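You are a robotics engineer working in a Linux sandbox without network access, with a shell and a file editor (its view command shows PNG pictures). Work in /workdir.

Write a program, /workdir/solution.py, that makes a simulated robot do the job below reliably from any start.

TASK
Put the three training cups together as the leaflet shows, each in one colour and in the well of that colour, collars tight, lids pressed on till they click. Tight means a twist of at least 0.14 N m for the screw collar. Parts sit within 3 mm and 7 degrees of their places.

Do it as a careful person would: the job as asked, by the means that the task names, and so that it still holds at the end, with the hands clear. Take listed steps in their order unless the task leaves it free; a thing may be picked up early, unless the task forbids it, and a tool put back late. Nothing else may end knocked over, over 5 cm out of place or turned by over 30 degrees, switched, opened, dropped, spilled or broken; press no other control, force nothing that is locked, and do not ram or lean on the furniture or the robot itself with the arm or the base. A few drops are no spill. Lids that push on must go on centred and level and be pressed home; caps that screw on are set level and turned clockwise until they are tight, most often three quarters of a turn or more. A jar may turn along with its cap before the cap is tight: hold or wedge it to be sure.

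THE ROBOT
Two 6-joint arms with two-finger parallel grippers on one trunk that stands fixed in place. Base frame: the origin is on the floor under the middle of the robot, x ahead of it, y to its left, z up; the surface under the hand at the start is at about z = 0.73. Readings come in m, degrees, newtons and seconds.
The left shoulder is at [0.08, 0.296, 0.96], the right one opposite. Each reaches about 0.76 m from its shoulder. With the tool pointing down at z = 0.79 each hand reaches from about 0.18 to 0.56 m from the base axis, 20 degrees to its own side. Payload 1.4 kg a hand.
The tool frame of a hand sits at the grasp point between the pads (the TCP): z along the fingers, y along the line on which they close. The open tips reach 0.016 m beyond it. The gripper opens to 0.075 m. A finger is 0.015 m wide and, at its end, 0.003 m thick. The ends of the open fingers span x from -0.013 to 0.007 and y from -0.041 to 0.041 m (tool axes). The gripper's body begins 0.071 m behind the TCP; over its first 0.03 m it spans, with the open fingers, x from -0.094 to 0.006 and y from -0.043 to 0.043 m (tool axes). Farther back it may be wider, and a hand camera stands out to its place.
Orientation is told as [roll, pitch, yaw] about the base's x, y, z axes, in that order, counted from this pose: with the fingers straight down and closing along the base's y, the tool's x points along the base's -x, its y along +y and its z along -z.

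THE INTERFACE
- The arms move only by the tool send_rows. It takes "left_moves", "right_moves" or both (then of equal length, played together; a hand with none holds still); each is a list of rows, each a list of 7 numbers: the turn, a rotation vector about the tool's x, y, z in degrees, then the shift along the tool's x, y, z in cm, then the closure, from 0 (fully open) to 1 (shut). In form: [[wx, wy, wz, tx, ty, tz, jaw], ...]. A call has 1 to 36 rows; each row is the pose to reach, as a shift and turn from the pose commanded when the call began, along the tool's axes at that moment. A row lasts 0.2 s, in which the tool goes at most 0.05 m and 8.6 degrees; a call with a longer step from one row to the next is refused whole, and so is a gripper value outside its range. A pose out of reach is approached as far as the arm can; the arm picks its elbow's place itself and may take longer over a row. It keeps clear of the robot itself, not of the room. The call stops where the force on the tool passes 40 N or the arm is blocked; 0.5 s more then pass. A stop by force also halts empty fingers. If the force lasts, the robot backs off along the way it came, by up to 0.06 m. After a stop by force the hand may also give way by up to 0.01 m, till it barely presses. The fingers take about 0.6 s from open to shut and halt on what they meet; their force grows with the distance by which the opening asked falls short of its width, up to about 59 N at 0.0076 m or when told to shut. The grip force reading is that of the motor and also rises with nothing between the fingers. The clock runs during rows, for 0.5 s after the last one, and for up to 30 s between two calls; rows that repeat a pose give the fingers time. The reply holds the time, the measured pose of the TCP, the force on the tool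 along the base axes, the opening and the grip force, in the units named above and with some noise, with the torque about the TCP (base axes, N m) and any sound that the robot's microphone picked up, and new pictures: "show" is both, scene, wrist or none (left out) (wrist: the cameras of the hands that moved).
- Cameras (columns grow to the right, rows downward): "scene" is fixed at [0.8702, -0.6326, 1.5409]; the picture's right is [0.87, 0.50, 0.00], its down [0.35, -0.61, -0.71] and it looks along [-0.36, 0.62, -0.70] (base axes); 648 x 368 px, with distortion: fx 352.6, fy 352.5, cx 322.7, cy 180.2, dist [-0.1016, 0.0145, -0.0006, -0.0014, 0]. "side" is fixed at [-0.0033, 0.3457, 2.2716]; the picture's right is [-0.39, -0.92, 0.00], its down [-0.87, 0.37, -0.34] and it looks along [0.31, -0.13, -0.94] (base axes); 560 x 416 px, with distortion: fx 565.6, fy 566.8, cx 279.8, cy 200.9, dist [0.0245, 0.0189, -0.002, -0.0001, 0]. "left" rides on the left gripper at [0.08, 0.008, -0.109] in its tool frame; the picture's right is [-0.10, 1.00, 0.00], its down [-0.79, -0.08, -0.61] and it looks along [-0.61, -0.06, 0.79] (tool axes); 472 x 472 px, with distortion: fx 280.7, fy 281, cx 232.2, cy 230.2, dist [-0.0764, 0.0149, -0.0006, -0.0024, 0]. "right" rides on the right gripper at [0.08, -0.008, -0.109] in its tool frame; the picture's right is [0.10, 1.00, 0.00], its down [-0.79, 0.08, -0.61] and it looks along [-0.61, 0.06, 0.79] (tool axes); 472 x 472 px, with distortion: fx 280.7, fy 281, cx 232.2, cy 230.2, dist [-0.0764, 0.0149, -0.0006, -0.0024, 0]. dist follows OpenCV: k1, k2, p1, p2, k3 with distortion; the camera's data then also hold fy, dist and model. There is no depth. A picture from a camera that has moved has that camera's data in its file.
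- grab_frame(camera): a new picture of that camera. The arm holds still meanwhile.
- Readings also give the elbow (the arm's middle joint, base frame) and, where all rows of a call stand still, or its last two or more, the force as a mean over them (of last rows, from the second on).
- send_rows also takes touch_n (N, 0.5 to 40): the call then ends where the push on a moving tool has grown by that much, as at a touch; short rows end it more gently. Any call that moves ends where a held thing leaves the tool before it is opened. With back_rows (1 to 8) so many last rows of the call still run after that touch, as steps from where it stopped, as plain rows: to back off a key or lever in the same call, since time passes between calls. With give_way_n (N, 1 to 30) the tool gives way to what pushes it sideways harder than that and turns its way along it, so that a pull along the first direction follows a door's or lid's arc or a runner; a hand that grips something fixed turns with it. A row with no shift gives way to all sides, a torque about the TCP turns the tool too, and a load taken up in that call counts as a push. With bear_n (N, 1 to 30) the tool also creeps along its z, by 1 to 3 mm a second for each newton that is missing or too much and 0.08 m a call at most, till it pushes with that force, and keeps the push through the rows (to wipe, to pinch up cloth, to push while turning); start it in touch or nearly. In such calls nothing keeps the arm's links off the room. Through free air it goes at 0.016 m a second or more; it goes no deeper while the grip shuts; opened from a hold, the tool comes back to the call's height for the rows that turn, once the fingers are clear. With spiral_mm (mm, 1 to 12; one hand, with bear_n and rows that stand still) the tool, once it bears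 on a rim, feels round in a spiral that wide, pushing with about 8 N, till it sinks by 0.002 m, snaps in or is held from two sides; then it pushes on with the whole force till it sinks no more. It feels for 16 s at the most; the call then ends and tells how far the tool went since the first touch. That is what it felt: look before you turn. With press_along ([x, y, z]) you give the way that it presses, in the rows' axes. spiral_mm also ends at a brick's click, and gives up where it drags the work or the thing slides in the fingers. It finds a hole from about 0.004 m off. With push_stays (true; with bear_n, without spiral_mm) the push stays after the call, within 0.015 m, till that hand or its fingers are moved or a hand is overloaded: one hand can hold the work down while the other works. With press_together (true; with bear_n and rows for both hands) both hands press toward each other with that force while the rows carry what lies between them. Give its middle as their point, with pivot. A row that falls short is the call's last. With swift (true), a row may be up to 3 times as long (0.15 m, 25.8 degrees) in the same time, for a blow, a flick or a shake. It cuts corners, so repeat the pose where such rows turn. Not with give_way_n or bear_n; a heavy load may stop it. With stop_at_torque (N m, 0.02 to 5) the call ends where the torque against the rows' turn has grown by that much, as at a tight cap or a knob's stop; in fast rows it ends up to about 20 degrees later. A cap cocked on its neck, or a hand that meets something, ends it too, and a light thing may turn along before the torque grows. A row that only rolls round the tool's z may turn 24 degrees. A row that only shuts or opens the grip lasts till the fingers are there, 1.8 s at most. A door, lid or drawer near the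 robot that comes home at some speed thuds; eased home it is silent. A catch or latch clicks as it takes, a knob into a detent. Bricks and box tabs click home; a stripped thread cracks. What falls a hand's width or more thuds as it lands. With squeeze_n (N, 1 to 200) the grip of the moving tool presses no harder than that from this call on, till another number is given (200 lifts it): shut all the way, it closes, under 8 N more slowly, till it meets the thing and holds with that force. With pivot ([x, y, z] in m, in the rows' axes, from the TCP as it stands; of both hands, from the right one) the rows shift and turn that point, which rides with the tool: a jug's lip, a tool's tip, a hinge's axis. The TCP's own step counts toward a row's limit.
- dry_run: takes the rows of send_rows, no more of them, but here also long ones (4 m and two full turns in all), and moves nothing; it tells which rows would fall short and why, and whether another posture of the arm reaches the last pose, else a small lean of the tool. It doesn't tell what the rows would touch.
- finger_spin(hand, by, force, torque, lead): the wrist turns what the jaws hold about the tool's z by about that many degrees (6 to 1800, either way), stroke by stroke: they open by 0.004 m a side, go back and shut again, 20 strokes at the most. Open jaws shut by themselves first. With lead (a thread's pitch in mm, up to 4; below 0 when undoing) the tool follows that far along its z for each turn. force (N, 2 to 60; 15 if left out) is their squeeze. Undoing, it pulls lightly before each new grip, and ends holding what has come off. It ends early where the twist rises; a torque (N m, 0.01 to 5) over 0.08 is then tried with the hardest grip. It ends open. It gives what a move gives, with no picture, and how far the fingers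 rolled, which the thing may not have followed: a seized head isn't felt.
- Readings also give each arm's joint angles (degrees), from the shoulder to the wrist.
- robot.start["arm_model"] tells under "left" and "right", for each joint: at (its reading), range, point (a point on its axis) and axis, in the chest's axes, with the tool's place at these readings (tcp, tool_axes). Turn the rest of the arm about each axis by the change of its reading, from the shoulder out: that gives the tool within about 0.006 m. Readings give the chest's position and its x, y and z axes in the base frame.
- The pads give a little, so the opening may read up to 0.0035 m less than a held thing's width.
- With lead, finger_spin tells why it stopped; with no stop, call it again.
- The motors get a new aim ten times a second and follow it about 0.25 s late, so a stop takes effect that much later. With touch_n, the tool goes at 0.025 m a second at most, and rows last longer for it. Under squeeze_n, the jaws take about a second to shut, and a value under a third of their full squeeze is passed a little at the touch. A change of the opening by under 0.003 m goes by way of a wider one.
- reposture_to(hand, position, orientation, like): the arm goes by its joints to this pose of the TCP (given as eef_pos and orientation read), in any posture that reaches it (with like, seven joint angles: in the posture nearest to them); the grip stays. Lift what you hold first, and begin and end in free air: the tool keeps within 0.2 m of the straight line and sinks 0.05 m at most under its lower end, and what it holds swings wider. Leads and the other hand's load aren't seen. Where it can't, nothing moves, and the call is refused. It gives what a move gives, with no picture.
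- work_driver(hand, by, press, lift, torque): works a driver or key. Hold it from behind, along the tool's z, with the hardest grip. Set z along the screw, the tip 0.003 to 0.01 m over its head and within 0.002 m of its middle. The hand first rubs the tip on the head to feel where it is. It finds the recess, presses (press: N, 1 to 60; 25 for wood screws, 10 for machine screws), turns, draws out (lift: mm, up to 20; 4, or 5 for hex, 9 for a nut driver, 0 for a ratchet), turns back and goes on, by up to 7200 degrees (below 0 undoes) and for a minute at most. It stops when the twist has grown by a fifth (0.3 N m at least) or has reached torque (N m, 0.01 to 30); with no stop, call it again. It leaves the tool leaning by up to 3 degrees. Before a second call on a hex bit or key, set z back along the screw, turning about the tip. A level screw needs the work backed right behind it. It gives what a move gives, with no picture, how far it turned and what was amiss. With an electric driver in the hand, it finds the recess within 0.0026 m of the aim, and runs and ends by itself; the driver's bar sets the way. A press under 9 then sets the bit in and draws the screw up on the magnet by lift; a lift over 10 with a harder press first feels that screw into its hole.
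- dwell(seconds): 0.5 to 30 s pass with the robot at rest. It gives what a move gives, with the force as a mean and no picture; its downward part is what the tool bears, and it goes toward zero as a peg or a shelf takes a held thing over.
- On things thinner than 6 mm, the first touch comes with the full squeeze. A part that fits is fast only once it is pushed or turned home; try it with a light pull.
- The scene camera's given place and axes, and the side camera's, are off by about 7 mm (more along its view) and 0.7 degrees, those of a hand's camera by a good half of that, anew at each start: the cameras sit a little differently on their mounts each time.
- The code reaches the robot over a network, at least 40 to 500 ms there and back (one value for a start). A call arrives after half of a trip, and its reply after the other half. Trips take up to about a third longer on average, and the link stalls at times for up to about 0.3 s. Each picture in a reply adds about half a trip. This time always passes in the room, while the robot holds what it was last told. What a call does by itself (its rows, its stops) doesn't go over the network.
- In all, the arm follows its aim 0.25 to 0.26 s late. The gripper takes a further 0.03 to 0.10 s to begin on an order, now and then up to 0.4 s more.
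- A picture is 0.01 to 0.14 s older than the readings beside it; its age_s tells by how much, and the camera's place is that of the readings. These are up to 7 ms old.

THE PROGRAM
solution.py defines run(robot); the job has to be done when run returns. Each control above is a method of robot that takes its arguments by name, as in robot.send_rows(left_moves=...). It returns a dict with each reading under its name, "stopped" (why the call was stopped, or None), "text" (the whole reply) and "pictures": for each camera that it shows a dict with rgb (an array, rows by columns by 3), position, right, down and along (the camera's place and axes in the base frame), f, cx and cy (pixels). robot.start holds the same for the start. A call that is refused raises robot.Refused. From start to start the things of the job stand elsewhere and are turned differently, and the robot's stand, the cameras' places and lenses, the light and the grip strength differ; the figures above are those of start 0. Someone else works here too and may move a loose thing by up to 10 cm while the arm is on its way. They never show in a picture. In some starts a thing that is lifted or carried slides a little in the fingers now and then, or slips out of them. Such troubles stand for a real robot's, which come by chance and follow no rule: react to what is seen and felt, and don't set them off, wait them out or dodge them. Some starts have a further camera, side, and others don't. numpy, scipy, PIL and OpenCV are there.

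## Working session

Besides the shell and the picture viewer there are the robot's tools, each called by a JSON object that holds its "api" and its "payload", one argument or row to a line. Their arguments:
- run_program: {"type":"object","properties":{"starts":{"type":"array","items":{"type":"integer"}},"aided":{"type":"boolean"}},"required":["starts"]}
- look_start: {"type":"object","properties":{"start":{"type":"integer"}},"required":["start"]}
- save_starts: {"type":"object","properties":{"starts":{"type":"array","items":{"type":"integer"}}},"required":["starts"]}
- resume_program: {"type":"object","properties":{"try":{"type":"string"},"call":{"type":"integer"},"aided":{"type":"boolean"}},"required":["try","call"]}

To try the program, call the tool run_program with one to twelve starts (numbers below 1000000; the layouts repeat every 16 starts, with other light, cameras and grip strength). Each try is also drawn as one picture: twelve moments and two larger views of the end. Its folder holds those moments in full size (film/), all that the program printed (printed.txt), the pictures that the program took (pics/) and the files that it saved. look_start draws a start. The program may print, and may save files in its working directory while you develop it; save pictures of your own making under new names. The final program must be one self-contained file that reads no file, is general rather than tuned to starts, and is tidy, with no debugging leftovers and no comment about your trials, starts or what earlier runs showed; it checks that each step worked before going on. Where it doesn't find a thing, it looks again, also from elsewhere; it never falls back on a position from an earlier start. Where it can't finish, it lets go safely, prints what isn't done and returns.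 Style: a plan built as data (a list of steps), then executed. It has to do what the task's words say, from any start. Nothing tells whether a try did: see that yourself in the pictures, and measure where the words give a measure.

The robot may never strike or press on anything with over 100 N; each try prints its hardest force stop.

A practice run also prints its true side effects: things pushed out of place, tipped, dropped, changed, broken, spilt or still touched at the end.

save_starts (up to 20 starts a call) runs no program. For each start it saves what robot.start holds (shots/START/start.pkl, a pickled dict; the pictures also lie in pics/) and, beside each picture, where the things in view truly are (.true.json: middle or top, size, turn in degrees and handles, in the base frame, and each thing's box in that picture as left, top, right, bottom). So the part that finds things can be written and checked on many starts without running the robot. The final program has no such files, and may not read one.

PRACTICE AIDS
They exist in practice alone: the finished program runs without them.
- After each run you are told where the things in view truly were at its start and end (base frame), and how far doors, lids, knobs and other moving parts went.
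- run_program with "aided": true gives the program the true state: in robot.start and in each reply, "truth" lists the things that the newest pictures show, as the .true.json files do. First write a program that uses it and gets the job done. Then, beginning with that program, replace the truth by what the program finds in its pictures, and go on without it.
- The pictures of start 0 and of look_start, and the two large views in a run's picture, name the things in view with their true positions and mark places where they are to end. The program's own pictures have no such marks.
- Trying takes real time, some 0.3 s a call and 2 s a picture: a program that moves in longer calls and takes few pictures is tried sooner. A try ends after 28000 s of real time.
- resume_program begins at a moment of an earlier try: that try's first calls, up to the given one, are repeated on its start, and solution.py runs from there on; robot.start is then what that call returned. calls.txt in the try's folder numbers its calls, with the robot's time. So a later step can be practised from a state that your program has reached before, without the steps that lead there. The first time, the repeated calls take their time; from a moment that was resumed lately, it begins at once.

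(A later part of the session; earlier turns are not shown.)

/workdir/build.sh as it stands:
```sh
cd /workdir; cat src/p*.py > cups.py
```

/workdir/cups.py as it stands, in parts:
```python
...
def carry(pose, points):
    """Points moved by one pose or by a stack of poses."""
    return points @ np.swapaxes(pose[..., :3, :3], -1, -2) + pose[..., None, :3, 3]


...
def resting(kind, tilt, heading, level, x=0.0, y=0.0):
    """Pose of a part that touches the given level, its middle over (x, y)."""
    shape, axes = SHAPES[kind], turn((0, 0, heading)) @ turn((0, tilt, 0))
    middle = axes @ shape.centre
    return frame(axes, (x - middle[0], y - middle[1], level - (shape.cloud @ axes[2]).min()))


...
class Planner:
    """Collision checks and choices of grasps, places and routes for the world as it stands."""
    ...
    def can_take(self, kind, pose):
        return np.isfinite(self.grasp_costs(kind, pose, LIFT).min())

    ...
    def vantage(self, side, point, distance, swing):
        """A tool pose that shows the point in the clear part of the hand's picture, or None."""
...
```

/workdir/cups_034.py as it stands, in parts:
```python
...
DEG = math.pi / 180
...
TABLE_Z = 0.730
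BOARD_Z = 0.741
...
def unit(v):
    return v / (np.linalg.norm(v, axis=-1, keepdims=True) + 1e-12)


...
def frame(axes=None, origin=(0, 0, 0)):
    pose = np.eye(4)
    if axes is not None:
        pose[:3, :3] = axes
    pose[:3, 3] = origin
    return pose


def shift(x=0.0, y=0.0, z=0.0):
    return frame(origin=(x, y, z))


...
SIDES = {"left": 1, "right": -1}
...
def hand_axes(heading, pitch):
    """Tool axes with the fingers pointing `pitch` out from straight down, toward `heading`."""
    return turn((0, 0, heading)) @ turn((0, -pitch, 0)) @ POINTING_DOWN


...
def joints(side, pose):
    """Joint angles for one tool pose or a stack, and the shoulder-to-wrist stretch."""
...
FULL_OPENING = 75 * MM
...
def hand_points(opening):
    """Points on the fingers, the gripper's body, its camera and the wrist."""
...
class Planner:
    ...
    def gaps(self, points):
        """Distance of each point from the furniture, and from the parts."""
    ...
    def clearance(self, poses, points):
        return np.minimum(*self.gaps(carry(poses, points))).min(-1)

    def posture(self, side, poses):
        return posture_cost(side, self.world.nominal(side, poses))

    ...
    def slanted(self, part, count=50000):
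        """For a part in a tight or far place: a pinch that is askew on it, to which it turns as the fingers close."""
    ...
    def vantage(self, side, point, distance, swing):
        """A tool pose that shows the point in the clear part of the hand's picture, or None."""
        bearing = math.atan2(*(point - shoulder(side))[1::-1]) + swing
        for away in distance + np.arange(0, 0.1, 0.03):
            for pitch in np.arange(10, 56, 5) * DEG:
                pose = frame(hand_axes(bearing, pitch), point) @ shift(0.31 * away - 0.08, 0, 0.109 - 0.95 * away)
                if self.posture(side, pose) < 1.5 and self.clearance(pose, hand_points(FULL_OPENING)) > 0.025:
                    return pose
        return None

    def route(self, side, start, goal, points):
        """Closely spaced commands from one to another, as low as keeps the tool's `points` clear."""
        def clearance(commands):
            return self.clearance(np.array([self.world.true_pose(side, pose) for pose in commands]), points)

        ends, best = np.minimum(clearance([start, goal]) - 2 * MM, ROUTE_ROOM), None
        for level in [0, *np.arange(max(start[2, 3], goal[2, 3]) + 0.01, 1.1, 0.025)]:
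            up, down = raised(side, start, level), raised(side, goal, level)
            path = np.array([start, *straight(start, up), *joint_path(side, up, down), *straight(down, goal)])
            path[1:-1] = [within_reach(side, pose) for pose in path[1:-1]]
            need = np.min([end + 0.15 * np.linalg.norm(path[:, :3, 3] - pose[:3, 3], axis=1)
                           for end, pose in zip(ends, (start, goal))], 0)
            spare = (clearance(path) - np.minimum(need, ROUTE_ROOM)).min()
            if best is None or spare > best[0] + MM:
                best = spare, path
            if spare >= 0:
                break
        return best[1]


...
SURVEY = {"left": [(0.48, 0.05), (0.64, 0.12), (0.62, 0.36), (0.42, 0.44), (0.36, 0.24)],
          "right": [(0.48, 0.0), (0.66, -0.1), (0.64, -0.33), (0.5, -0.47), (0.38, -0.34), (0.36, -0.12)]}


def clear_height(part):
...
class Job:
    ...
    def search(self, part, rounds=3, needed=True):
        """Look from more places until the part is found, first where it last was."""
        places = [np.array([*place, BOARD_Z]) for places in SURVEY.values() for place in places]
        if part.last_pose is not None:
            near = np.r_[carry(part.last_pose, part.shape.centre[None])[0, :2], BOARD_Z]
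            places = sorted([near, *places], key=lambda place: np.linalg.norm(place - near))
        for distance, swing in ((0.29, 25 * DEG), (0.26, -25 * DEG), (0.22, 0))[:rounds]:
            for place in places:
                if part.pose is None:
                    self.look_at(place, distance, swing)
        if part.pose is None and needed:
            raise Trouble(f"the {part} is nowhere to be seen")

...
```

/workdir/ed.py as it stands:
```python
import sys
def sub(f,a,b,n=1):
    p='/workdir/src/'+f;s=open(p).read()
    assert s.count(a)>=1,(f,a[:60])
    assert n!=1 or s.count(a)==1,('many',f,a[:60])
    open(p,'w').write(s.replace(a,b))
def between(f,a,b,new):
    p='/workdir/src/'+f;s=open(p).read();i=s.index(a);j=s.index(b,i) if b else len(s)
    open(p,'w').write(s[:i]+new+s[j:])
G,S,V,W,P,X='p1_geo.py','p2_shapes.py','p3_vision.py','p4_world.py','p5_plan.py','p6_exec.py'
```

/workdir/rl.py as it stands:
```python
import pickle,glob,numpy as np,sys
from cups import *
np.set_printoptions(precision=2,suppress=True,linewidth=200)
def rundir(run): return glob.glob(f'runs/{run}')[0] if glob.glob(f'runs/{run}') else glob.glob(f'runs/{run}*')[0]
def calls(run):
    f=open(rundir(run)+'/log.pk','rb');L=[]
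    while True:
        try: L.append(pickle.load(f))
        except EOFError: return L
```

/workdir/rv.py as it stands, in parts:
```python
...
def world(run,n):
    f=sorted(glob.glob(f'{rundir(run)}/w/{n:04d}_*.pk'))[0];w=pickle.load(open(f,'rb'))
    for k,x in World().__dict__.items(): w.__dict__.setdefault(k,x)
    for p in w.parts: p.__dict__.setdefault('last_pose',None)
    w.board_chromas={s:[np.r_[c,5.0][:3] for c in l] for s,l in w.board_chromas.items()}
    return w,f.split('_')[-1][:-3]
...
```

```bash
cd /workdir; awk '$1>=20 && $1<=110' runs/035_start83/out.txt | cut -c1-230 | head -130
```

```text
21 45s     travel r [327.6 -333.5 929.7] q[55 90  0] d0.330 lean10 [-1.0 1.2 -0.0]
23 49s     travel r [314.8 -147.1 929.7] q[55 90  0] d0.351 lean10 [-0.2 0.9 -1.7]
24 50s   look r | 
24 50s   look r | 
24 50s   look r +yellow collar +teal lid +pink lid | 
24 50s   look r +yellow lid | 
24 50s   look r +spout +spout | 
24 50s   look r | 
24 50s   look r | 
24 50s     holder [461.1 -12.7 740.9] t0.0 h-0 q0.82/53
24 50s     teal cup [376.3 413.5 757.4] t90.4 h-176 UNSEEN err[8.4 -1.6 1.1] T90 Y-86.0
24 50s     yellow cup [392.3 213.9 756.6] t90.1 h-173 UNSEEN err[7.7 -1.0 0.5] T90 Y97.0
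24 50s     pink cup [591.2 325.2 741.0] t0.3 h-20 UNSEEN err[11.4 -3.9 -0.0] T0 Y133.0
24 50s     teal ring [606.3 -104.2 797.8] t0.2 h89 UNSEEN err[6.4 -4.2 2.3] T0 Y-90.0
24 50s     yellow ring [619.9 160.1 796.9] t0.5 h75 UNSEEN err[8.2 -3.9 2.4] T0 Y-105.0
24 50s     pink ring [606.7 -14.1 798.2] t0.3 h89 q0.65/55 err[6.8 -4.1 2.7] T0 Y-90.0
24 50s     spout [383.4 -106.9 732.6] t8.6 h-0 q0.85/67 err[5.6 -1.8 0.3] T8 Y-171.0
24 50s     spout [374.6 -315.5 729.9] t0.1 h2 q0.93/112 err[3.6 -2.5 -0.1] T0 Y56.0
24 50s     spout [348.4 -229.1 730.0] t0.1 h-3 q0.93/127 err[4.4 -2.1 -0.0] T0 Y-63.0
24 50s     teal collar [525.3 -209.8 741.1] t0.1 h-13 UNSEEN err[5.3 -3.8 0.6] T0 Y57.0
24 50s     yellow collar [554.8 -386.5 741.1] t0.0 h13 q0.85/134 err[3.8 -4.5 0.6] T0 Y91.0
24 50s     pink collar [698.5 -199.7 737.1] t13.6 h4 UNSEEN err[6.4 -5.6 0.3] T15 Y-173.0
24 50s     teal lid [640.5 -405.5 741.1] t0.0 h-14 q0.98/63 err[3.5 -5.5 0.6] T0 Y-147.0
24 50s     yellow lid [525.7 -480.7 730.0] t0.0 h-3 q0.94/78 err[2.7 -4.7 0.5] T0 Y43.0
24 50s     pink lid [635.9 -310.1 741.1] t0.1 h-3 q0.93/50 err[4.9 -5.1 0.6] T0 Y-142.0
24 50s ===== 1 make room round the holder real 72 cpu 10
24 50s ===== 2 stand the teal cup in its well real 89 cpu 18
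24 50s  plan t teal cup [376.3 413.5 757.4] t90.4 h-176 UNSEEN err[8.4 -1.6 1.1] T90 Y-86.0 l [310.2 408.4 760.5] q[  8 100 -14] d0.242 lean16 b80 w52 c11.5 -> [255.4 -34.6 755.8]
25 67s     travel r [280.0 -520.0 980.0] q[67 90  0] d0.394 lean10 [-0.8 -0.9 -1.0]
26 70s     travel l [301.9 397.1 808.5] q[ 21 100 -12] d0.245 lean16 [-4.4 -0.7 -4.7]
27 71s   look l | teal cup [376.4 414.0 756.9] t90.8 h-176 q0.65/170 err[8.5 -1.1 0.2] T90 Y-86.0 | holder [461.2 -12.6 740.9] t0.0 h-0 UNSEEN
28 76s     creep [-1.8 -0.6 -1.0] [-0.1 0.4 0.1] F [-1.0, -0.1, 0.6]
29 78s     creep [0.2 -0.4 0.6] [0.0 -0.1 0.1] F [-1.0, 0.3, -0.4]
30 81s     closed 50.9
32 84s   look l | teal cup [372.9 413.3 787.9] t90.2 h-176 q0.53/131 err[9.0 -0.9 0.8] T90 Y-82.0 | holder [461.2 -12.6 740.9] t0.0 h-0 UNSEEN grip [0.4 -0.0 0.1] [0.3 0.3 0.0] w50.9
32 84s  placing l [301.9 12.0 758.6] q[ 34  80 -83] d0.357 lean10
33 88s    !! stopped in row 10 (left hand): the held thing left the tool; the commanded pose is now the measured one
33 88s PRINT stand the teal cup in its well: the teal cup slipped out of the fingers
36 92s     regain None
37 94s     travel l [328.3 351.8 903.3] q[ 50  85 -27] d0.316 lean10 [0.0 -0.3 0.3]
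39 96s   look l | teal cup LOST | holder [461.4 -12.7 740.9] t0.0 h-0 q0.67/99
40 99s     travel l [328.8 262.9 903.3] q[ 50  85 -27] d0.315 lean10 [-2.2 -0.9 -0.2]
41 100s   look l | teal cup LOST | holder [461.4 -13.0 740.9] t0.0 h-1 q0.89/64 err[6.4 -3.0 0.4] T0 Y-90.0
42 102s     travel l [381.4 442.5 903.3] q[ 53  86 -26] d0.382 lean10 [-0.4 1.0 -2.3]
43 103s   look l | teal cup LOST | holder [461.6 -13.0 740.9] t0.0 h-1 UNSEEN
44 106s     travel l [557.3 381.4 894.1] q[ 58  80 -28] d0.481 lean20 [0.6 -2.8 -5.0]
45 106s   look l | teal cup LOST | holder [461.5 -13.1 740.8] t0.0 h-1 UNSEEN
46 110s     travel l [428.3 125.9 880.2] q[ 28  74 -30] d0.352 lean30 [-3.1 -0.1 -7.9]
47 111s   look l | teal cup LOST | holder [461.7 -13.4 740.8] t0.0 h-1 q0.83/160 err[6.7 -3.4 0.3] T0 Y-90.0
48 114s     travel l [581.3 173.3 887.7] q[ 56  78 -28] d0.491 lean25 [-1.0 0.9 -9.5]
49 115s   look l | teal cup LOST | holder [461.8 -13.6 740.8] t0.0 h-1 q0.93/44
50 118s     travel l [454.0 45.9 929.7] q[ 77  85 -27] d0.499 lean10 [-1.0 0.8 3.5]
51 119s   look l | teal cup LOST | holder [462.1 -13.7 740.8] t0.0 h-1 q0.85/188 err[7.1 -3.7 0.3] T0 Y-90.0
52 124s     travel l [280.0 520.0 980.0] q[67 90  0] d0.394 lean10 [-2.2 -0.3 0.5]
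53 128s     travel r [338.4 -152.0 903.3] q[ 51  86 -26] d0.351 lean10 [-1.9 -1.9 -4.0]
54 129s   look r | teal cup LOST | holder [462.0 -13.6 740.8] t0.0 h-1 q0.87/169
55 132s     travel r [593.3 -163.1 880.2] q[ 47  75 -28] d0.484 lean30 [1.7 -4.5 -5.4]
56 133s   look r | teal cup LOST | holder [462.1 -13.6 740.8] t0.0 h-1 UNSEEN
57 136s     travel r [343.2 -351.9 903.3] q[ 50  85 -27] d0.328 lean10 [-4.7 -2.8 0.8]
58 137s   look r | teal cup LOST | holder [462.1 -13.6 740.8] t0.0 h-1 q0.73/104
59 140s     travel r [578.6 -354.9 894.1] q[ 63  80 -27] d0.498 lean20 [-1.8 0.8 -5.4]
60 141s   look r | teal cup LOST | holder [462.2 -13.3 740.8] t0.0 h-1 UNSEEN
61 144s     travel r [461.4 -472.6 903.3] q[ 63  86 -26] d0.459 lean10 [-3.9 -3.4 4.3]
62 145s   look r | teal cup LOST | holder [462.2 -13.3 740.8] t0.0 h-1 UNSEEN
63 148s     travel r [280.0 -520.0 980.0] q[67 90  0] d0.394 lean10 [-5.0 -1.0 1.4]
64 150s     travel l [344.5 326.9 876.8] q[44 94 25] d0.312 lean10 [-1.9 0.3 0.6]
65 151s   look l | teal cup LOST | holder [462.2 -13.5 740.8] t0.0 h-1 UNSEEN
66 154s     travel l [336.1 234.2 876.8] q[44 94 25] d0.310 lean10 [-2.5 0.5 0.0]
67 154s   look l | teal cup LOST | holder [462.2 -13.5 740.8] t0.0 h-1 q0.91/60 err[7.2 -3.5 0.3] T0 Y-90.0
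68 158s     travel l [403.0 422.3 876.8] q[49 94 25] d0.381 lean10 [-0.2 -1.6 -3.6]
69 158s   look l | teal cup LOST | holder [462.2 -13.4 740.8] t0.0 h-1 UNSEEN
70 162s     travel l [529.2 305.2 829.2] q[ -9 118  27] d0.323 lean50 [-4.4 -0.1 -9.4]
71 162s   look l | teal cup LOST | holder [462.1 -13.5 740.8] t0.0 h-1 UNSEEN
72 167s     travel l [367.2 61.4 819.7] q[-25 124  28] d0.231 lean55 [-2.3 3.4 -5.5]
73 168s   look l | teal cup LOST | holder [462.3 -13.5 740.7] t0.0 h-1 q0.72/105 err[7.3 -3.5 0.2] T0 Y-90.0
74 172s     travel l [581.7 112.1 865.8] q[ 56 102  27] d0.501 lean25 [-3.1 0.4 -11.4]
75 173s   look l | teal cup LOST | holder [462.3 -13.5 740.7] t0.0 h-1 UNSEEN
76 177s     travel l [392.3 16.3 846.3] q[  8 112  29] d0.330 lean40 [-1.7 3.0 -8.1]
77 178s   look l | teal cup LOST | holder [462.3 -13.5 740.7] t0.0 h-1 q0.81/165 err[7.3 -3.5 0.2] T0 Y-90.0
78 183s     travel l [280.0 520.0 980.0] q[67 90  0] d0.394 lean10 [-1.7 -1.5 1.1]
79 187s     travel r [335.6 -122.6 876.8] q[46 94 25] d0.349 lean10 [-2.3 -3.0 -4.0]
80 188s   look r | teal cup LOST | holder [462.3 -13.4 740.7] t0.0 h-1 q0.88/134 err[7.3 -3.4 0.2] T0 Y-90.0
81 191s     travel r [590.9 -92.1 860.2] q[ 49 105  27] d0.496 lean30 [-0.6 -7.0 -6.7]
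82 192s   look r | teal cup LOST | holder [462.2 -13.5 740.7] t0.0 h-1 UNSEEN
83 196s     travel r [359.2 -326.9 876.8] q[44 94 25] d0.325 lean10 [-0.9 -2.7 1.0]
84 196s   look r | teal cup LOST | holder [462.2 -13.4 740.7] t0.0 h-1 UNSEEN
85 200s     travel r [597.8 -307.6 870.5] q[64 99 26] d0.505 lean20 [-2.5 -2.2 -5.9]
86 200s   look r | teal cup LOST | holder [462.3 -13.3 740.7] t0.0 h-1 UNSEEN
87 203s     travel r [483.0 -452.3 876.8] q[60 94 25] d0.460 lean10 [-2.5 -2.2 4.6]
88 204s   look r | teal cup LOST | holder [462.3 -13.3 740.7] t0.0 h-1 UNSEEN
89 207s     travel r [280.0 -520.0 980.0] q[67 90  0] d0.394 lean10 [-4.7 0.2 2.0]
90 210s     travel l [359.5 339.4 841.5] q[35 90  0] d0.310 lean10 [-3.8 -2.1 -5.7]
91 211s   look l | teal cup LOST | holder [462.3 -13.3 740.7] t0.0 h-1 UNSEEN
92 213s     travel l [354.4 241.1 841.5] q[35 90  0] d0.309 lean10 [-2.9 -0.3 -2.1]
93 214s   look l | teal cup LOST | holder [462.3 -13.3 740.7] t0.0 h-1 q0.73/77 err[7.4 -3.3 0.2] T0 Y-90.0
94 217s     travel l [401.5 432.8 868.0] q[46 90  0] d0.380 lean10 [-1.5 0.3 -4.1]
95 218s   look l | teal cup LOST | holder [462.3 -13.3 740.7] t0.0 h-1 UNSEEN
96 221s     travel l [516.8 348.9 816.8] q[-33  90   0] d0.270 lean55 [-3.9 -1.3 -6.7]
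97 222s   look l | teal cup LOST | holder [462.3 -13.3 740.7] t0.0 h-1 UNSEEN
98 228s     travel l [396.8 99.5 825.5] q[-27  90   0] d0.223 lean50 [-1.5 3.0 -4.4]
99 228s   look l | teal cup LOST | holder [462.3 -13.2 740.7] t0.0 h-1 q0.74/122 err[7.3 -3.2 0.2] T0 Y-90.0
100 233s     travel l [590.3 135.4 858.5] q[49 90  0] d0.492 lean25 [-2.3 1.4 -9.3]
101 234s   look l | teal cup LOST | holder [462.3 -13.2 740.7] t0.0 h-1 UNSEEN
102 238s     travel l [372.9 76.5 872.8] q[ 3 90  0] d0.274 lean40 [-2.2 2.1 -6.8]
103 239s   look l | teal cup LOST | holder [462.2 -13.2 740.8] t0.1 h-1 q0.79/164 err[7.3 -3.2 0.3] T0 Y-90.0
104 244s     travel l [280.0 520.0 980.0] q[67 90  0] d0.394 lean10 [-1.5 1.4 -1.0]
105 247s     travel r [355.1 -123.0 841.5] q[38 90  0] d0.349 lean10 [-3.0 -2.1 -4.2]
106 248s   look r | teal cup LOST | holder [462.2 -13.2 740.8] t0.0 h-1 q0.82/114 err[7.2 -3.2 0.3] T0 Y-90.0
107 251s     travel r [601.1 -119.6 853.5] q[40 90  0] d0.484 lean30 [-1.2 -3.4 -5.9]
108 252s   look r | teal cup LOST | holder [462.2 -13.3 740.8] t0.0 h-1 UNSEEN
109 256s     travel r [374.3 -339.3 841.5] q[36 90  0] d0.324 lean10 [-3.2 -2.9 1.0]
110 256s   look r | teal cup LOST | holder [462.2 -13.2 740.8] t0.0 h-1 UNSEEN
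```

```bash
cd /workdir; export OMP_NUM_THREADS=1; cat rv.py | head -30; python rv.py 035_start83 27,32,39,41,43,65,67,91 0.7; ls runs/035_start83/film
```

```text
"""replay a look of a run: rv.py RUN call[,call] [scale] -> v/a.png"""
import os,json
from s1 import *
from rl import calls,rundir
from PIL import Image
_L={}
def reply(run,n):
    if run not in _L: _L[run]={m:r for m,k,r in calls(run)}
    r=_L[run][n]
    for c,p in r['pictures'].items():
        fs=sorted((f for f in glob.glob(f'{rundir(run)}/pics/*.png') if '/000_' not in f),key=lambda f:int(f.split('/')[-1].split('_')[0]))
        ns=[m for m,q in _L[run].items() if q['pictures']]
        p['rgb']=np.array(Image.open(fs[ns.index(n)-len(ns)]).convert('RGB'))
    return r
def world(run,n):
    f=sorted(glob.glob(f'{rundir(run)}/w/{n:04d}_*.pk'))[0];w=pickle.load(open(f,'rb'))
    for k,x in World().__dict__.items(): w.__dict__.setdefault(k,x)
    for p in w.parts: p.__dict__.setdefault('last_pose',None)
    w.board_chromas={s:[np.r_[c,5.0][:3] for c in l] for s,l in w.board_chromas.items()}
    return w,f.split('_')[-1][:-3]
if __name__=='__main__':
    ims=[];sc=float(sys.argv[3]) if len(sys.argv)>3 else 2
    for n in map(int,sys.argv[2].split(',')):
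        w,h=world(sys.argv[1],n);v=View(reply(sys.argv[1],n),h);w.observe(v);im=draw(w,v,sc)
        if len(sys.argv)>4: x0,y0,x1,y1=[int(int(a)*sc) for a in sys.argv[4].split(',')];im=im[y0:y1,x0:x1]
        ims.append(im)
    mont(ims,'v/a.png',min(len(ims),3),1)
00_0s.png
01_67s.png
02_140s.png
03_228s.png
04_360s.png
05_559s.png
06_856s.png
07_1061s.png
08_1309s.png
09_1612s.png
10_2090s.png
11_2518s.png
```

View /workdir/runs/035_start83/film.png

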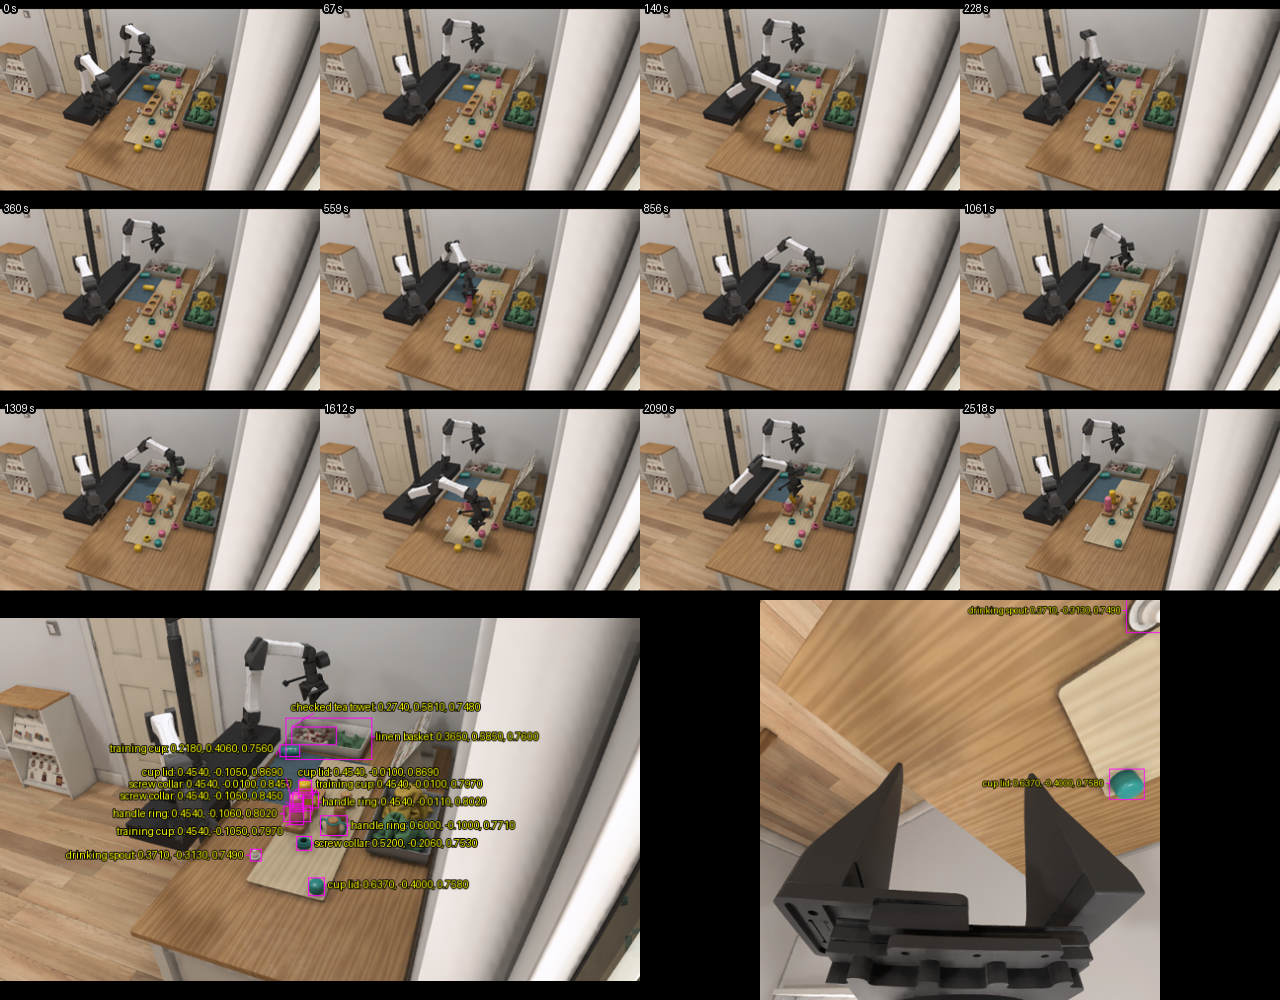

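View /workdir/v/a.png

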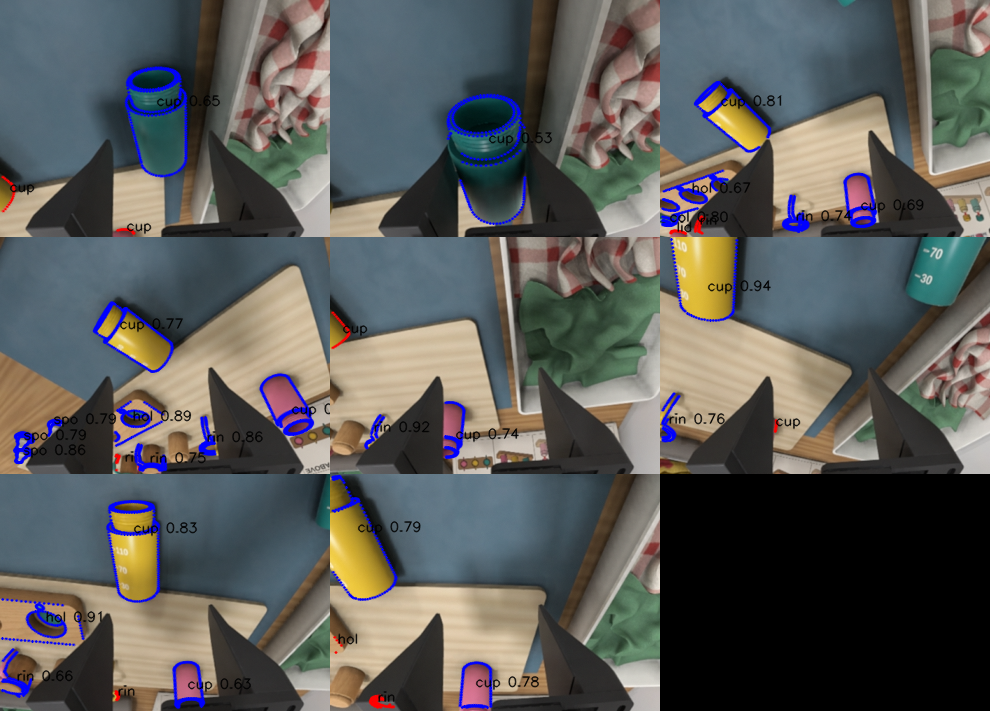

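```bash
cd /workdir; export OMP_NUM_THREADS=1; cat s18.py | head -50; sed -n 1,214p src/p1_geo.py
```

```text
import sys,os,glob,pickle,time
os.environ['OMP_NUM_THREADS']=os.environ['OPENBLAS_NUM_THREADS']='1'
sys.path.insert(0,'/workdir')
import cups as C
from cups import *
def desc(side,M):
    q,d=joints(side,M);return f'{side[0]} q{np.round(q[3:]/DEG).astype(int)} d{d:.3f} lean{math.acos(-M[2,2])/DEG:.0f}'
class J(Job):
    def __init__(s,w): s.world=w
if len(sys.argv)>2: exec(sys.argv[2])
for s in sys.argv[1].split(','):
    f=sorted(glob.glob(f'runs/02[1-4]_start{s}/w/step01_*.pk'))[-1]
    w=pickle.load(open(f,'rb'))[2];j=J(w);w.__dict__.setdefault('workplace',Part('board',None,16,w.holder.pose));print('==',s,f);N=0;tot=0;[q.__dict__.setdefault("rest_tilts",[]) for q in w.parts]
    def move(p,c,direct=True,depth=0):
        global N,tot
        t0=time.time();pl=Planner(w,p);tr=pl.transfer(p,j.goals(p.kind,c),clear_height(p),direct);sl=''
        if tr is None:
            ct=pl.can_take(p.kind,p.pose);b=not ct and j.in_the_way(p)
            if b and depth<2: print('   blocker',b,'for',p);move(b,1,False,depth+1);return False
            sl='SLANT ct%d'%ct
            tr=pl.slanted(p)
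            if not tr: print("  FAIL",sl,np.round(p.pose[:3,3],3),round(tilt_of(p.pose)/DEG));return True
        side,g,place,cost=tr;N+=1
        if sl:
            sp=pl.free_spots(p.kind);place=None
            for spot in sp:
                lies=[(tilt,12,0 if usual else 6) for tilt,_,_,usual in LIES[p.kind]]
                w.held=p;w.hold=Hold(side,None,None,None,None);w.grip=inverse(g.pose)
                place=pl.placing(pl.rests(p.kind,spot)+pl.rests(p.kind,spot,lies,12),g.width+LET_GO,LIFT);w.held=None
                if place is not None: break
            if place is None: print('  FAIL no put aside',p);return True
        done=place is None
        if cost>7 or not done or sl: print('  ',sl,p,np.round(p.pose[:3,3],2),'t%.0f'%(tilt_of(p.pose)/DEG),desc(side,p.pose@g.pose),'b%.0f'%(math.acos(-g.pose[2,2])/DEG),'w%.0f'%(g.width*1000),'c%.1f'%cost,'blind'*int(g.blind),'goal' if done else (np.round(place[:2,3],2),'t%.0f'%(tilt_of(place)/DEG)),'%.0fs'%(time.time()-t0),flush=True)
        if not done: p.pose=place if p.kind in('ring','cup') else shift(*place[:2,3],w.ground(place[:3,3]))
        return done
    for p in w.parts[4:]:
        for _ in range(3):
            if p.pose is not None and j.shut_in(p): print('   early',end='');move(p,1,False)
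    for p in w.parts[1:]:
        if p.pose is None: continue
        c=(p.index-1)%3
        for n in range(6):
            if move(p,c): break
        else: print('  FAIL loop',p)
        p.pose=j.goals(p.kind,c)[0][0];p.fitted=True
    print('   moves',N,end=' ')
    for c in range(3):
        co=w.parts[10+c];o=Planner(w,co,*w.parts[13:]).stroke(w.well(c)@shift(z=.0995),120);print('  stroke',o[0],np.round(np.array(o[1:])/DEG),end='')
    print(flush=True)
"""Put three training cups together in their holder with a two-armed robot.

The hand cameras find the parts by fitting their outlines to picture edges. One
Kalman filter holds the parts' poses and the arms' reading errors. The job is a
list of steps; each is planned from the newest estimate, done, and checked.
"""
import contextlib
import functools
import math
from collections import Counter, namedtuple
from dataclasses import dataclass, field

import cv2
import numpy as np
from scipy import fft
from scipy.spatial import cKDTree
from scipy.spatial.transform import Rotation

MM = 1e-3
DEG = math.pi / 180
UP = np.array([0.0, 0.0, 1.0])

TABLE_Z = 0.730
BOARD_Z = 0.741
TEAL, YELLOW, PINK, WHITE = range(4)
CUP_COLOURS = (TEAL, YELLOW, PINK)
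COLOUR_NAMES = ("teal", "yellow", "pink", "white")


class Trouble(Exception):
    """A step did not go as planned."""


# ---------------------------------------------------------------- geometry

def unit(v):
    return v / (np.linalg.norm(v, axis=-1, keepdims=True) + 1e-12)


def cross(a, b):
    a, b = np.asarray(a, float), np.asarray(b, float)
    return a[..., [1, 2, 0]] * b[..., [2, 0, 1]] - a[..., [2, 0, 1]] * b[..., [1, 2, 0]]


def turn(vector):
    """Rotation matrix of a rotation vector."""
    x, y, z = (float(part) for part in vector)
    angle = math.sqrt(x * x + y * y + z * z) + 1e-12
    a, b, c = math.sin(angle) / angle, 2 * (math.sin(angle / 2) / angle) ** 2, math.cos(angle)
    return np.array([[c + b * x * x, b * x * y - a * z, b * x * z + a * y],
                     [b * x * y + a * z, c + b * y * y, b * y * z - a * x],
                     [b * x * z - a * y, b * y * z + a * x, c + b * z * z]])


def turn_vector(matrix):
    (xx, xy, xz), (yx, yy, yz), (zx, zy, zz) = matrix.tolist()
    axis, cos = np.array([zy - yz, xz - zx, yx - xy]) / 2, (xx + yy + zz - 1) / 2
    if cos < -0.99:
        return Rotation.from_matrix(matrix).as_rotvec()
    sin = math.hypot(*axis) + 1e-12
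    return axis * math.atan2(sin, cos) / sin


def frame(axes=None, origin=(0, 0, 0)):
    pose = np.eye(4)
    if axes is not None:
        pose[:3, :3] = axes
    pose[:3, 3] = origin
    return pose


def shift(x=0.0, y=0.0, z=0.0):
    return frame(origin=(x, y, z))


def spin(angle):
    return frame(turn((0, 0, angle)))


def inverse(pose):
    return frame(pose[:3, :3].T, -pose[:3, :3].T @ pose[:3, 3])


def carry(pose, points):
    """Points moved by one pose or by a stack of poses."""
    return points @ np.swapaxes(pose[..., :3, :3], -1, -2) + pose[..., None, :3, 3]


def nudge(pose, step):
    """The pose shifted by step[:3] and turned about its own origin by step[3:]."""
    return frame(turn(step[3:]) @ pose[:3, :3], pose[:3, 3] + step[:3])


def offset(pose, base):
    """The step that nudges base onto pose."""
    return np.r_[pose[:3, 3] - base[:3, 3], turn_vector(pose[:3, :3] @ base[:3, :3].T)]


def lever(arm):
    """Matrix that turns a step about one point into the step about a point `arm` away."""
    matrix = np.eye(6)
    matrix[:3, 3:] = cross(arm, np.eye(3))
    return matrix


def tilt_of(pose):
    return math.acos(np.clip(pose[2, 2], -1, 1))


def heading_of(pose):
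    """Direction of the pose's y axis seen from above, counted from the base's y."""
    return math.atan2(-pose[0, 1], pose[1, 1])


def wrapped(angle, period=2 * math.pi):
    return (angle + period / 2) % period - period / 2


def spread(across, height, tilt, heading):
    """Covariance of a pose from its standard deviations."""
    return np.diag(np.array([across, across, height, tilt, tilt, heading]) ** 2)


# ---------------------------------------------------------------- arm kinematics

SIDES = {"left": 1, "right": -1}
POINTING_DOWN = np.diag([-1.0, 1.0, -1.0])
JOINT_RANGE = np.array([[-148, 148], [-88, 118], [2, 175], [-88, 88], [2, 178], [-118, 118]]) * DEG
JOINT_STIFFNESS = np.array([80, 80, 80, 10, 5, 5])
UPPER_ARM, FOREARM, WRIST_LINK = 0.264, np.array([0.245, 0.0, 0.06]), 0.074
WRIST_TO_TCP = np.array([-0.044, 0.0, -0.1663])


def shoulder(side):
    return np.array([0.06, 0.3 * SIDES[side], 0.96])


def hand_axes(heading, pitch):
    """Tool axes with the fingers pointing `pitch` out from straight down, toward `heading`."""
    return turn((0, 0, heading)) @ turn((0, -pitch, 0)) @ POINTING_DOWN


def chain(side, q):
    """Tool pose, joint axes and points on them for the joint angles q."""
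    sign = SIDES[side]
    links = (((0, 0, -sign), q[0], (0.02, 0, 0)),
             ((0, 1, 0), q[1], (0, 0, UPPER_ARM)),
             ((0, 1, 0), q[2] - math.pi / 2, FOREARM),
             ((0, 1, 0), q[3] - math.pi / 2, (0, 0, -WRIST_LINK)),
             ((sign, 0, 0), q[4] - math.pi / 2, (0, 0, 0)),
             ((0, 0, sign), q[5], WRIST_TO_TCP))
    rotation, point, axes, points = np.eye(3), shoulder(side), [], []
    for axis, angle, link in links:
        axes.append(rotation @ axis)
        points.append(point)
        rotation = rotation @ turn(np.multiply(axis, angle))
        point = point + rotation @ link
    return frame(rotation @ POINTING_DOWN, point), np.array(axes), np.array(points)


def joints(side, pose):
    """Joint angles for one tool pose or a stack, and the shoulder-to-wrist stretch."""
    sign = SIDES[side]
    axes = pose[..., :3, :3] @ POINTING_DOWN
    wrist = pose[..., :3, 3] - axes @ WRIST_TO_TCP - shoulder(side)
    swing = np.arctan2(wrist[..., 1], wrist[..., 0])
    cos, sin = np.cos(swing)[..., None], np.sin(swing)[..., None]
    ahead = cos * axes[..., 0, :] + sin * axes[..., 1, :]
    aside = cos * axes[..., 1, :] - sin * axes[..., 0, :]
    pitch = np.arctan2(ahead[..., 2], axes[..., 2, 2])
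    out = np.hypot(wrist[..., 0], wrist[..., 1]) - 0.02 + WRIST_LINK * np.sin(pitch)
    rise = wrist[..., 2] + WRIST_LINK * np.cos(pitch)
    stretch, fore = np.hypot(out, rise), np.linalg.norm(FOREARM)
    bend = np.arccos(np.clip((stretch ** 2 - UPPER_ARM ** 2 - fore ** 2) / (2 * UPPER_ARM * fore), -1, 1))
    lift = np.arctan2(out, rise) - np.arctan2(fore * np.sin(bend), UPPER_ARM + fore * np.cos(bend))
    elbow = bend + math.atan2(FOREARM[2], FOREARM[0])
    q = np.stack([-sign * swing, lift, elbow, pitch - lift - elbow + math.pi,
                  math.pi / 2 - sign * np.arcsin(np.clip(aside[..., 2], -1, 1)),
                  sign * np.arctan2(aside[..., 0], aside[..., 1])], -1)
    return q, stretch


def jacobian(side, pose):
    """Step of the tool for each joint's turn (6 x 6), and the joints' points."""
    _, axes, points = chain(side, joints(side, pose)[0])
    return np.r_[cross(axes, pose[:3, 3] - points).T, axes.T], points


def tool_reading(reply, side):
    axes = Rotation.from_euler("xyz", reply[side + "_orientation"], degrees=True).as_matrix()
    return frame(axes @ POINTING_DOWN, reply[side + "_eef_pos"])


# The true tool pose is the reading nudged by error_basis @ errors. The errors are: the
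# tool's seat (6), joint zeros (6), sag under gravity (4), the stand (6), and a small
# remainder (6) that is forgotten as the arm moves on.
ERROR_MEAN = np.r_[np.zeros(6), np.array([0, -0.6, 0.6, 1.5, 0.3, 0]) * DEG,
                   np.array([2.2, -2.4, 6.5, 6.3]) * DEG,
                   np.array([6, 0, -8]) * MM, np.array([0, -0.7, 0]) * DEG, np.zeros(6)]
ERROR_SIZE = np.r_[[3 * MM] * 3, [0.5 * DEG] * 3, np.array([0.5, 1, 1, 2.2, 2, 2.2]) * DEG,
                   np.array([1.5, 3, 3.5, 3.5]) * DEG,
                   [7 * MM] * 3, [0.5 * DEG] * 3, [0.6 * MM] * 3, [0.15 * DEG] * 3]
ERROR_COUNT = len(ERROR_MEAN)


def error_basis(side, pose):
    columns, points = jacobian(side, pose)
    hand = pose[:3, 3] - 0.13 * pose[:3, 2]
    loads = ((1, (0.6 * points[2] + 0.5 * points[3] + 0.5 * hand) / 1.6),
             (2, (points[3] + hand) / 2), (3, hand), (4, hand))
    sag = [columns[:, j] * (cross(centre - points[j], -UP) @ columns[3:, j]) for j, centre in loads]
    return np.c_[np.kron(np.eye(2), pose[:3, :3]), columns, np.array(sag).T,
                 lever(pose[:3, 3] - points[0]), np.eye(6)]
```

```bash
cd /workdir; grep -n "LIES" -A12 src/p3_vision.py | head -90; grep -n "def resting" -A14 src/*.py; nproc
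```

```text
312:        for tilt, count, span, usual in LIES[kind]:
313-            pose = resting(kind, tilt * DEG, 0, support)
314-            level = carry(pose, shape.centre[None])[0, 2]
315-            poses = [spin(heading) @ pose for heading in np.arange(count) * span * DEG / count]
316-            place = shift(*view.on_level(pixel, level)[:2])
317-            stamps = np.array([stamp(view, shape, place @ pose, corner, size, scale) for pose in poses])
318-            halos = np.array([cv2.dilate(np.sign(image), np.ones((9, 9), np.uint8)) for image in stamps])
319-            inner, outer = fft.rfft2(stamps).conj(), fft.rfft2(halos).conj()
320-            common, visible, around = (fft.irfft2(product)[:, :2 * slack + 1, :2 * slack + 1]
321-                                       for product in (patch * inner, known * inner, patch * outer))
322-            unseen = stamps.sum((1, 2), keepdims=True) - visible
323-            overlap = common / (visible + around - common + 0.25 * unseen + 5)
324-            for i in np.argsort(-overlap.max((1, 2)))[:2]:
src/p2_shapes.py:185:def resting(kind, tilt, heading, level, x=0.0, y=0.0):
src/p2_shapes.py-186-    """Pose of a part that touches the given level, its middle over (x, y)."""
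src/p2_shapes.py-187-    shape, axes = SHAPES[kind], turn((0, 0, heading)) @ turn((0, tilt, 0))
src/p2_shapes.py-188-    middle = axes @ shape.centre
src/p2_shapes.py-189-    return frame(axes, (x - middle[0], y - middle[1], level - (shape.cloud @ axes[2]).min()))
src/p2_shapes.py-190-
2
```

```bash
cd /workdir; export OMP_NUM_THREADS=1; grep -n "^LIES" -A9 src/*.py; cat > s37.py <<'E'
from rv import *
import time
w,h=world('035_start83',39)
for p in w.parts[1:]: p.pose=None
pl=Planner(w)
print('vantage (min pitch that works)')
for x in (0.2,0.24,0.28):
    print(x,[ ''.join(s[0] for s in SIDES if pl.vantage(s,np.array([x,y,BOARD_Z]),0.29,0) is not None) or '-' for y in np.arange(-0.6,0.5,0.1)])
for kind,tilt in (('cup',90),('ring',65),('collar',0),('collar',90),('spout',0),('spout',115),('lid',0)):
    print(kind,tilt)
    for x in (0.205,0.23,0.26,0.29):
        row=[]
        for y in (-0.55,-0.4,-0.3,-0.15,0,0.15,0.3,0.41):
            n=0;m=0
            for hd in (range(0,360,90) if tilt else [0]):
                P=resting(kind,tilt*DEG,(hd+20)*DEG,TABLE_Z,x,y)
                if carry(P,SHAPES[kind].cloud)[:,0].min()<0.165: continue
                m+=1;n+=pl.can_take(kind,P)
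            row.append(f'{n}/{m}')
        print('  ',x,*row,flush=True)
E
timeout 570 python s37.py
```

```text
src/p2_shapes.py:176:LIES = {
src/p2_shapes.py-177-    "cup": ((0, 1, 360, True), (90, 24, 360, False)),
src/p2_shapes.py-178-    "ring": ((0, 18, 180, True), (65, 36, 360, True), (180, 18, 180, False)),
src/p2_shapes.py-179-    "spout": ((0, 1, 360, True), (22, 6, 360, True), (115, 12, 360, False)),
src/p2_shapes.py-180-    "collar": ((0, 1, 360, True), (20, 6, 360, True), (90, 12, 360, False), (180, 1, 360, False)),
src/p2_shapes.py-181-    "lid": ((0, 1, 360, True), (20, 6, 360, True), (90, 12, 360, False), (180, 1, 360, False)),
src/p2_shapes.py-182-}
src/p2_shapes.py-183-
src/p2_shapes.py-184-
src/p2_shapes.py-185-def resting(kind, tilt, heading, level, x=0.0, y=0.0):
vantage (min pitch that works)
0.2 ['r', 'r', 'lr', 'lr', 'lr', 'lr', 'lr', 'lr', 'lr', 'lr', 'lr']
0.24 ['r', 'r', 'r', 'lr', 'lr', 'lr', 'lr', 'lr', 'lr', 'lr', 'lr']
0.28 ['r', 'r', 'r', 'lr', 'lr', 'lr', 'lr', 'lr', 'lr', 'lr', 'l']
cup 90
   0.205 1/1 0/1 0/1 0/1 0/1 0/1 0/1 0/1
   0.23 4/4 3/4 3/4 4/4 4/4 3/4 3/4 2/4
   0.26 4/4 4/4 4/4 4/4 4/4 4/4 4/4 2/4
   0.29 4/4 4/4 4/4 4/4 4/4 4/4 4/4 3/4
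ring 65
   0.205 1/1 1/1 0/1 1/1 1/1 1/1 0/1 0/1
   0.23 4/4 4/4 3/4 3/4 4/4 4/4 3/4 2/4
   0.26 4/4 4/4 4/4 4/4 4/4 4/4 4/4 3/4
   0.29 4/4 4/4 4/4 4/4 4/4 4/4 4/4 4/4
collar 0
   0.205 1/1 0/1 0/1 0/1 0/1 1/1 0/1 0/1
   0.23 1/1 1/1 1/1 1/1 1/1 1/1 1/1 1/1
   0.26 1/1 1/1 1/1 1/1 1/1 1/1 1/1 1/1
   0.29 1/1 1/1 1/1 1/1 1/1 1/1 1/1 1/1
collar 90
   0.205 4/4 2/4 0/4 2/4 2/4 2/4 0/4 0/4
   0.23 4/4 4/4 4/4 4/4 4/4 4/4 4/4 4/4
   0.26 4/4 4/4 4/4 4/4 4/4 4/4 4/4 4/4
   0.29 4/4 4/4 4/4 4/4 4/4 4/4 4/4 4/4
spout 0
   0.205 1/1 1/1 1/1 1/1 1/1 1/1 1/1 1/1
   0.23 1/1 1/1 1/1 1/1 1/1 1/1 1/1 1/1
   0.26 1/1 1/1 1/1 1/1 1/1 1/1 1/1 1/1
   0.29 1/1 1/1 1/1 1/1 1/1 1/1 1/1 1/1
spout 115
   0.205 4/4 2/4 1/4 2/4 2/4 1/4 1/4 1/4
   0.23 4/4 4/4 4/4 4/4 4/4 4/4 4/4 2/4
   0.26 4/4 4/4 4/4 4/4 4/4 4/4 4/4 2/4
   0.29 4/4 4/4 4/4 4/4 4/4 4/4 4/4 3/4
lid 0
   0.205 1/1 0/1 0/1 1/1 0/1 1/1 0/1 0/1
   0.23 1/1 1/1 1/1 1/1 1/1 1/1 1/1 1/1
   0.26 1/1 1/1 1/1 1/1 1/1 1/1 1/1 1/1
   0.29 1/1 1/1 1/1 1/1 1/1 1/1 1/1 1/1
```

```bash
cd /workdir; export OMP_NUM_THREADS=1; grep -n "def along" -A6 src/*.py; python - <<'E'
from ed import *
between(P,'''        for away in distance + np.arange(0, 0.1, 0.03):''','''    def route(self''','''        for away in distance + np.arange(0, 0.1, 0.03):
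            for pitch in np.r_[10:56:5, 5:-26:-5] * DEG:
                camera = frame(hand_axes(bearing, pitch), point) @ shift(0.31 * away, 0, -0.95 * away)
                pose, sight = camera @ shift(-0.08, 0, 0.109), np.linspace(point, camera[:3, 3], 20)[6:]
                if (self.posture(side, pose) < 1.5 and self.clearance(pose, hand_points(FULL_OPENING)) > 0.025
                        and self.gaps(sight)[0].min() > 0.015):
                    return pose
        return None

''')
sub(X,'''(0.38, -0.34), (0.36, -0.12)]}
''','''(0.38, -0.34), (0.36, -0.12)]}
FRINGE = [(0.25, 0.42), (0.25, 0.22), (0.25, 0.0), (0.25, -0.22), (0.25, -0.44), (0.34, -0.6), (0.56, -0.6)]
''')
sub(X,'''        places = [np.array([*place, BOARD_Z]) for places in SURVEY.values() for place in places]
''','''        places = [np.array([*place, BOARD_Z]) for place in SURVEY["left"] + SURVEY["right"] + FRINGE]
''')
E
sh build.sh; cat > s38.py <<'E'
from rv import *
import cups_034 as O
w,h=world('035_start83',39)
for p in w.parts: p.failed_holds=[]
pl=Planner(w)
def d(side,M):
    if M is None: return '-'
    q,s=joints(side,M);return f'{side[0]}{np.round(M[:3,3]*1000).astype(int)} q{np.round(q/DEG).astype(int)} p{math.degrees(math.asin(M[:2,2]@unit(-M[:2,0]))):.0f}'
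for pt in FRINGE+SURVEY['left']+SURVEY['right']:
    P=np.array([*pt,BOARD_Z])
    for dist,sw in ((.32,0),(.29,25),(.26,-25),(.22,0)):
        side=sorted(SIDES,key=lambda s:-SIDES[s]*pt[1])[0]
        a=pl.vantage(side,P,dist,-SIDES[side]*sw*DEG);b=O.Planner.vantage(pl,side,P,dist,-SIDES[side]*sw*DEG)
        same=a is not None and b is not None and np.allclose(a,b)
        if pt in FRINGE or not same: print(pt,dist,sw,d(side,a),'' if same else 'was '+d(side,b))
cup=w.parts[1]
for hd in (23,203):
    cup.pose=resting('cup',90*DEG,hd*DEG,TABLE_Z,.218+.008,.406)
    pl=Planner(w,cup);print(hd,pl.can_take('cup',cup.pose));t=pl.slanted(cup);print(t and (d(t.side,cup.pose@t.grasp.pose),t.cost))
E
timeout 570 python s38.py
```

```text
src/p2_shapes.py:12:def along(a, b, spacing):
src/p2_shapes.py-13-    """Evenly spaced points between a and b."""
src/p2_shapes.py-14-    count = max(1, round(np.linalg.norm(b - a) / spacing))
src/p2_shapes.py-15-    return a + (b - a) * (np.arange(count)[:, None] + 0.5) / count
src/p2_shapes.py-16-
src/p2_shapes.py-17-
src/p2_shapes.py-18-def box_points(low, high, spacing):
(0.25, 0.42) 0.32 0 l[219 401 934] q[-32 -13 126  62  90   0] p5 was l[193 384 956] q[-32 -25 129  67  90   0] p10
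(0.25, 0.42) 0.29 25 l[240 419 907] q[-29  -1 122  59  90 -22] p0 was l[212 415 903] q[-35 -16 135  52  85 -28] p10
(0.25, 0.42) 0.26 -25 l[243 409 878] q[-34  -4 131  48  92  23] p5 was l[221 376 930] q[-27 -20 131  60  95  29] p10
(0.25, 0.42) 0.22 0 l[253 422 842] q[-32   4 133  38  90   0] p5 was l[245 417 842] q[-32  -2 139  33  90   0] p10
(0.25, 0.22) 0.32 0 l[217 234 934] q[ 23 -17 129  63  90   0] p5 was l[188 246 956] q[ 23 -30 131  69  90   0] p10
(0.25, 0.22) 0.29 25 l[234 238 906] q[ 23 -13 132  56  88 -24] p5 was l[205 270 956] q[ 15 -28 130  69  85 -33] p10
(0.25, 0.22) 0.26 -25 l[249 220 879] q[ 19  -1 129  52  90  21] p0 was l[225 219 877] q[ 24 -15 141  45  94  26] p10
(0.25, 0.22) 0.22 0 l[253 219 842] q[ 23   0 137  38  90   0] p5 was l[245 222 842] q[ 23  -7 143  33  90   0] p10
(0.25, 0.0) 0.32 0 l[222  45 930] q[ 58   8 107  55  90   0] p10 
(0.25, 0.0) 0.29 25 l[245  38 903] q[ 56  13 107  51  86 -26] p10 
(0.25, 0.0) 0.26 -25 l[239   7 878] q[57 24 99 53 92 24] p5 was l[194  36 956] q[ 62   6 103  62  95  29] p10
(0.25, 0.0) 0.22 0 l[256 -10 841] q[58 36 89 55 90  0] p0 was -
(0.25, -0.22) 0.32 0 r[ 217 -234  934] q[ 23 -17 129  63  90   0] p5 was r[ 188 -246  956] q[ 23 -30 131  69  90   0] p10
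(0.25, -0.22) 0.29 25 r[ 234 -238  906] q[ 23 -13 132  56  88 -24] p5 was r[ 205 -270  956] q[ 15 -28 130  69  85 -33] p10
(0.25, -0.22) 0.26 -25 r[ 249 -220  879] q[ 19  -1 129  52  90  21] p0 was r[ 225 -219  877] q[ 24 -15 141  45  94  26] p10
(0.25, -0.22) 0.22 0 r[ 253 -219  842] q[ 23   0 137  38  90   0] p5 was r[ 245 -222  842] q[ 23  -7 143  33  90   0] p10
(0.25, -0.44) 0.32 0 r[ 221 -419  934] q[-36 -10 124  61  90   0] p5 was r[ 196 -400  956] q[-36 -23 127  65  90   0] p10
(0.25, -0.44) 0.29 25 r[ 240 -438  907] q[-33   1 120  59  90 -22] p0 was r[ 212 -432  903] q[-39 -13 133  51  85 -27] p10
(0.25, -0.44) 0.26 -25 r[ 250 -439  879] q[-40   6 122  52  90  21] p0 was r[ 225 -394  930] q[-32 -17 130  59  95  29] p10
(0.25, -0.44) 0.22 0 r[ 252 -442  842] q[-36   7 130  38  90   0] p5 was -
(0.34, -0.6) 0.32 0 r[ 304 -561  930] q[-47  20  92  58  90   0] p10 
(0.34, -0.6) 0.29 25 r[ 304 -586  903] q[-48  25  91  55  86 -26] p10 
(0.34, -0.6) 0.26 -25 r[ 332 -577  877] q[-46  29  91  51  94  25] p10 
(0.34, -0.6) 0.22 0 r[ 336 -596  842] q[-47  35  90  45  90   0] p10 
(0.56, -0.6) 0.32 0 r[ 487 -556  918] q[-31  45  57  59  90   0] p20 
(0.56, -0.6) 0.29 25 r[ 494 -593  894] q[-35  55  43  64  80 -27] p20 
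(0.56, -0.6) 0.26 -25 r[ 533 -560  870] q[-28  62  35  65  99  26] p20 
(0.56, -0.6) 0.22 0 r[ 540 -588  839] q[-31  71  26  64  90   0] p20 
(0.42, 0.44) 0.22 0 l[423 441 842] q[-21  36  88  51  90   0] p5 was l[401 433 868] q[-21  25  99  46  90   0] p10
23 False
('l[240 409 759] q[-11  37 125  38 113 -13] p-23', np.float64(3.2941307760542333))
203 False
None
```

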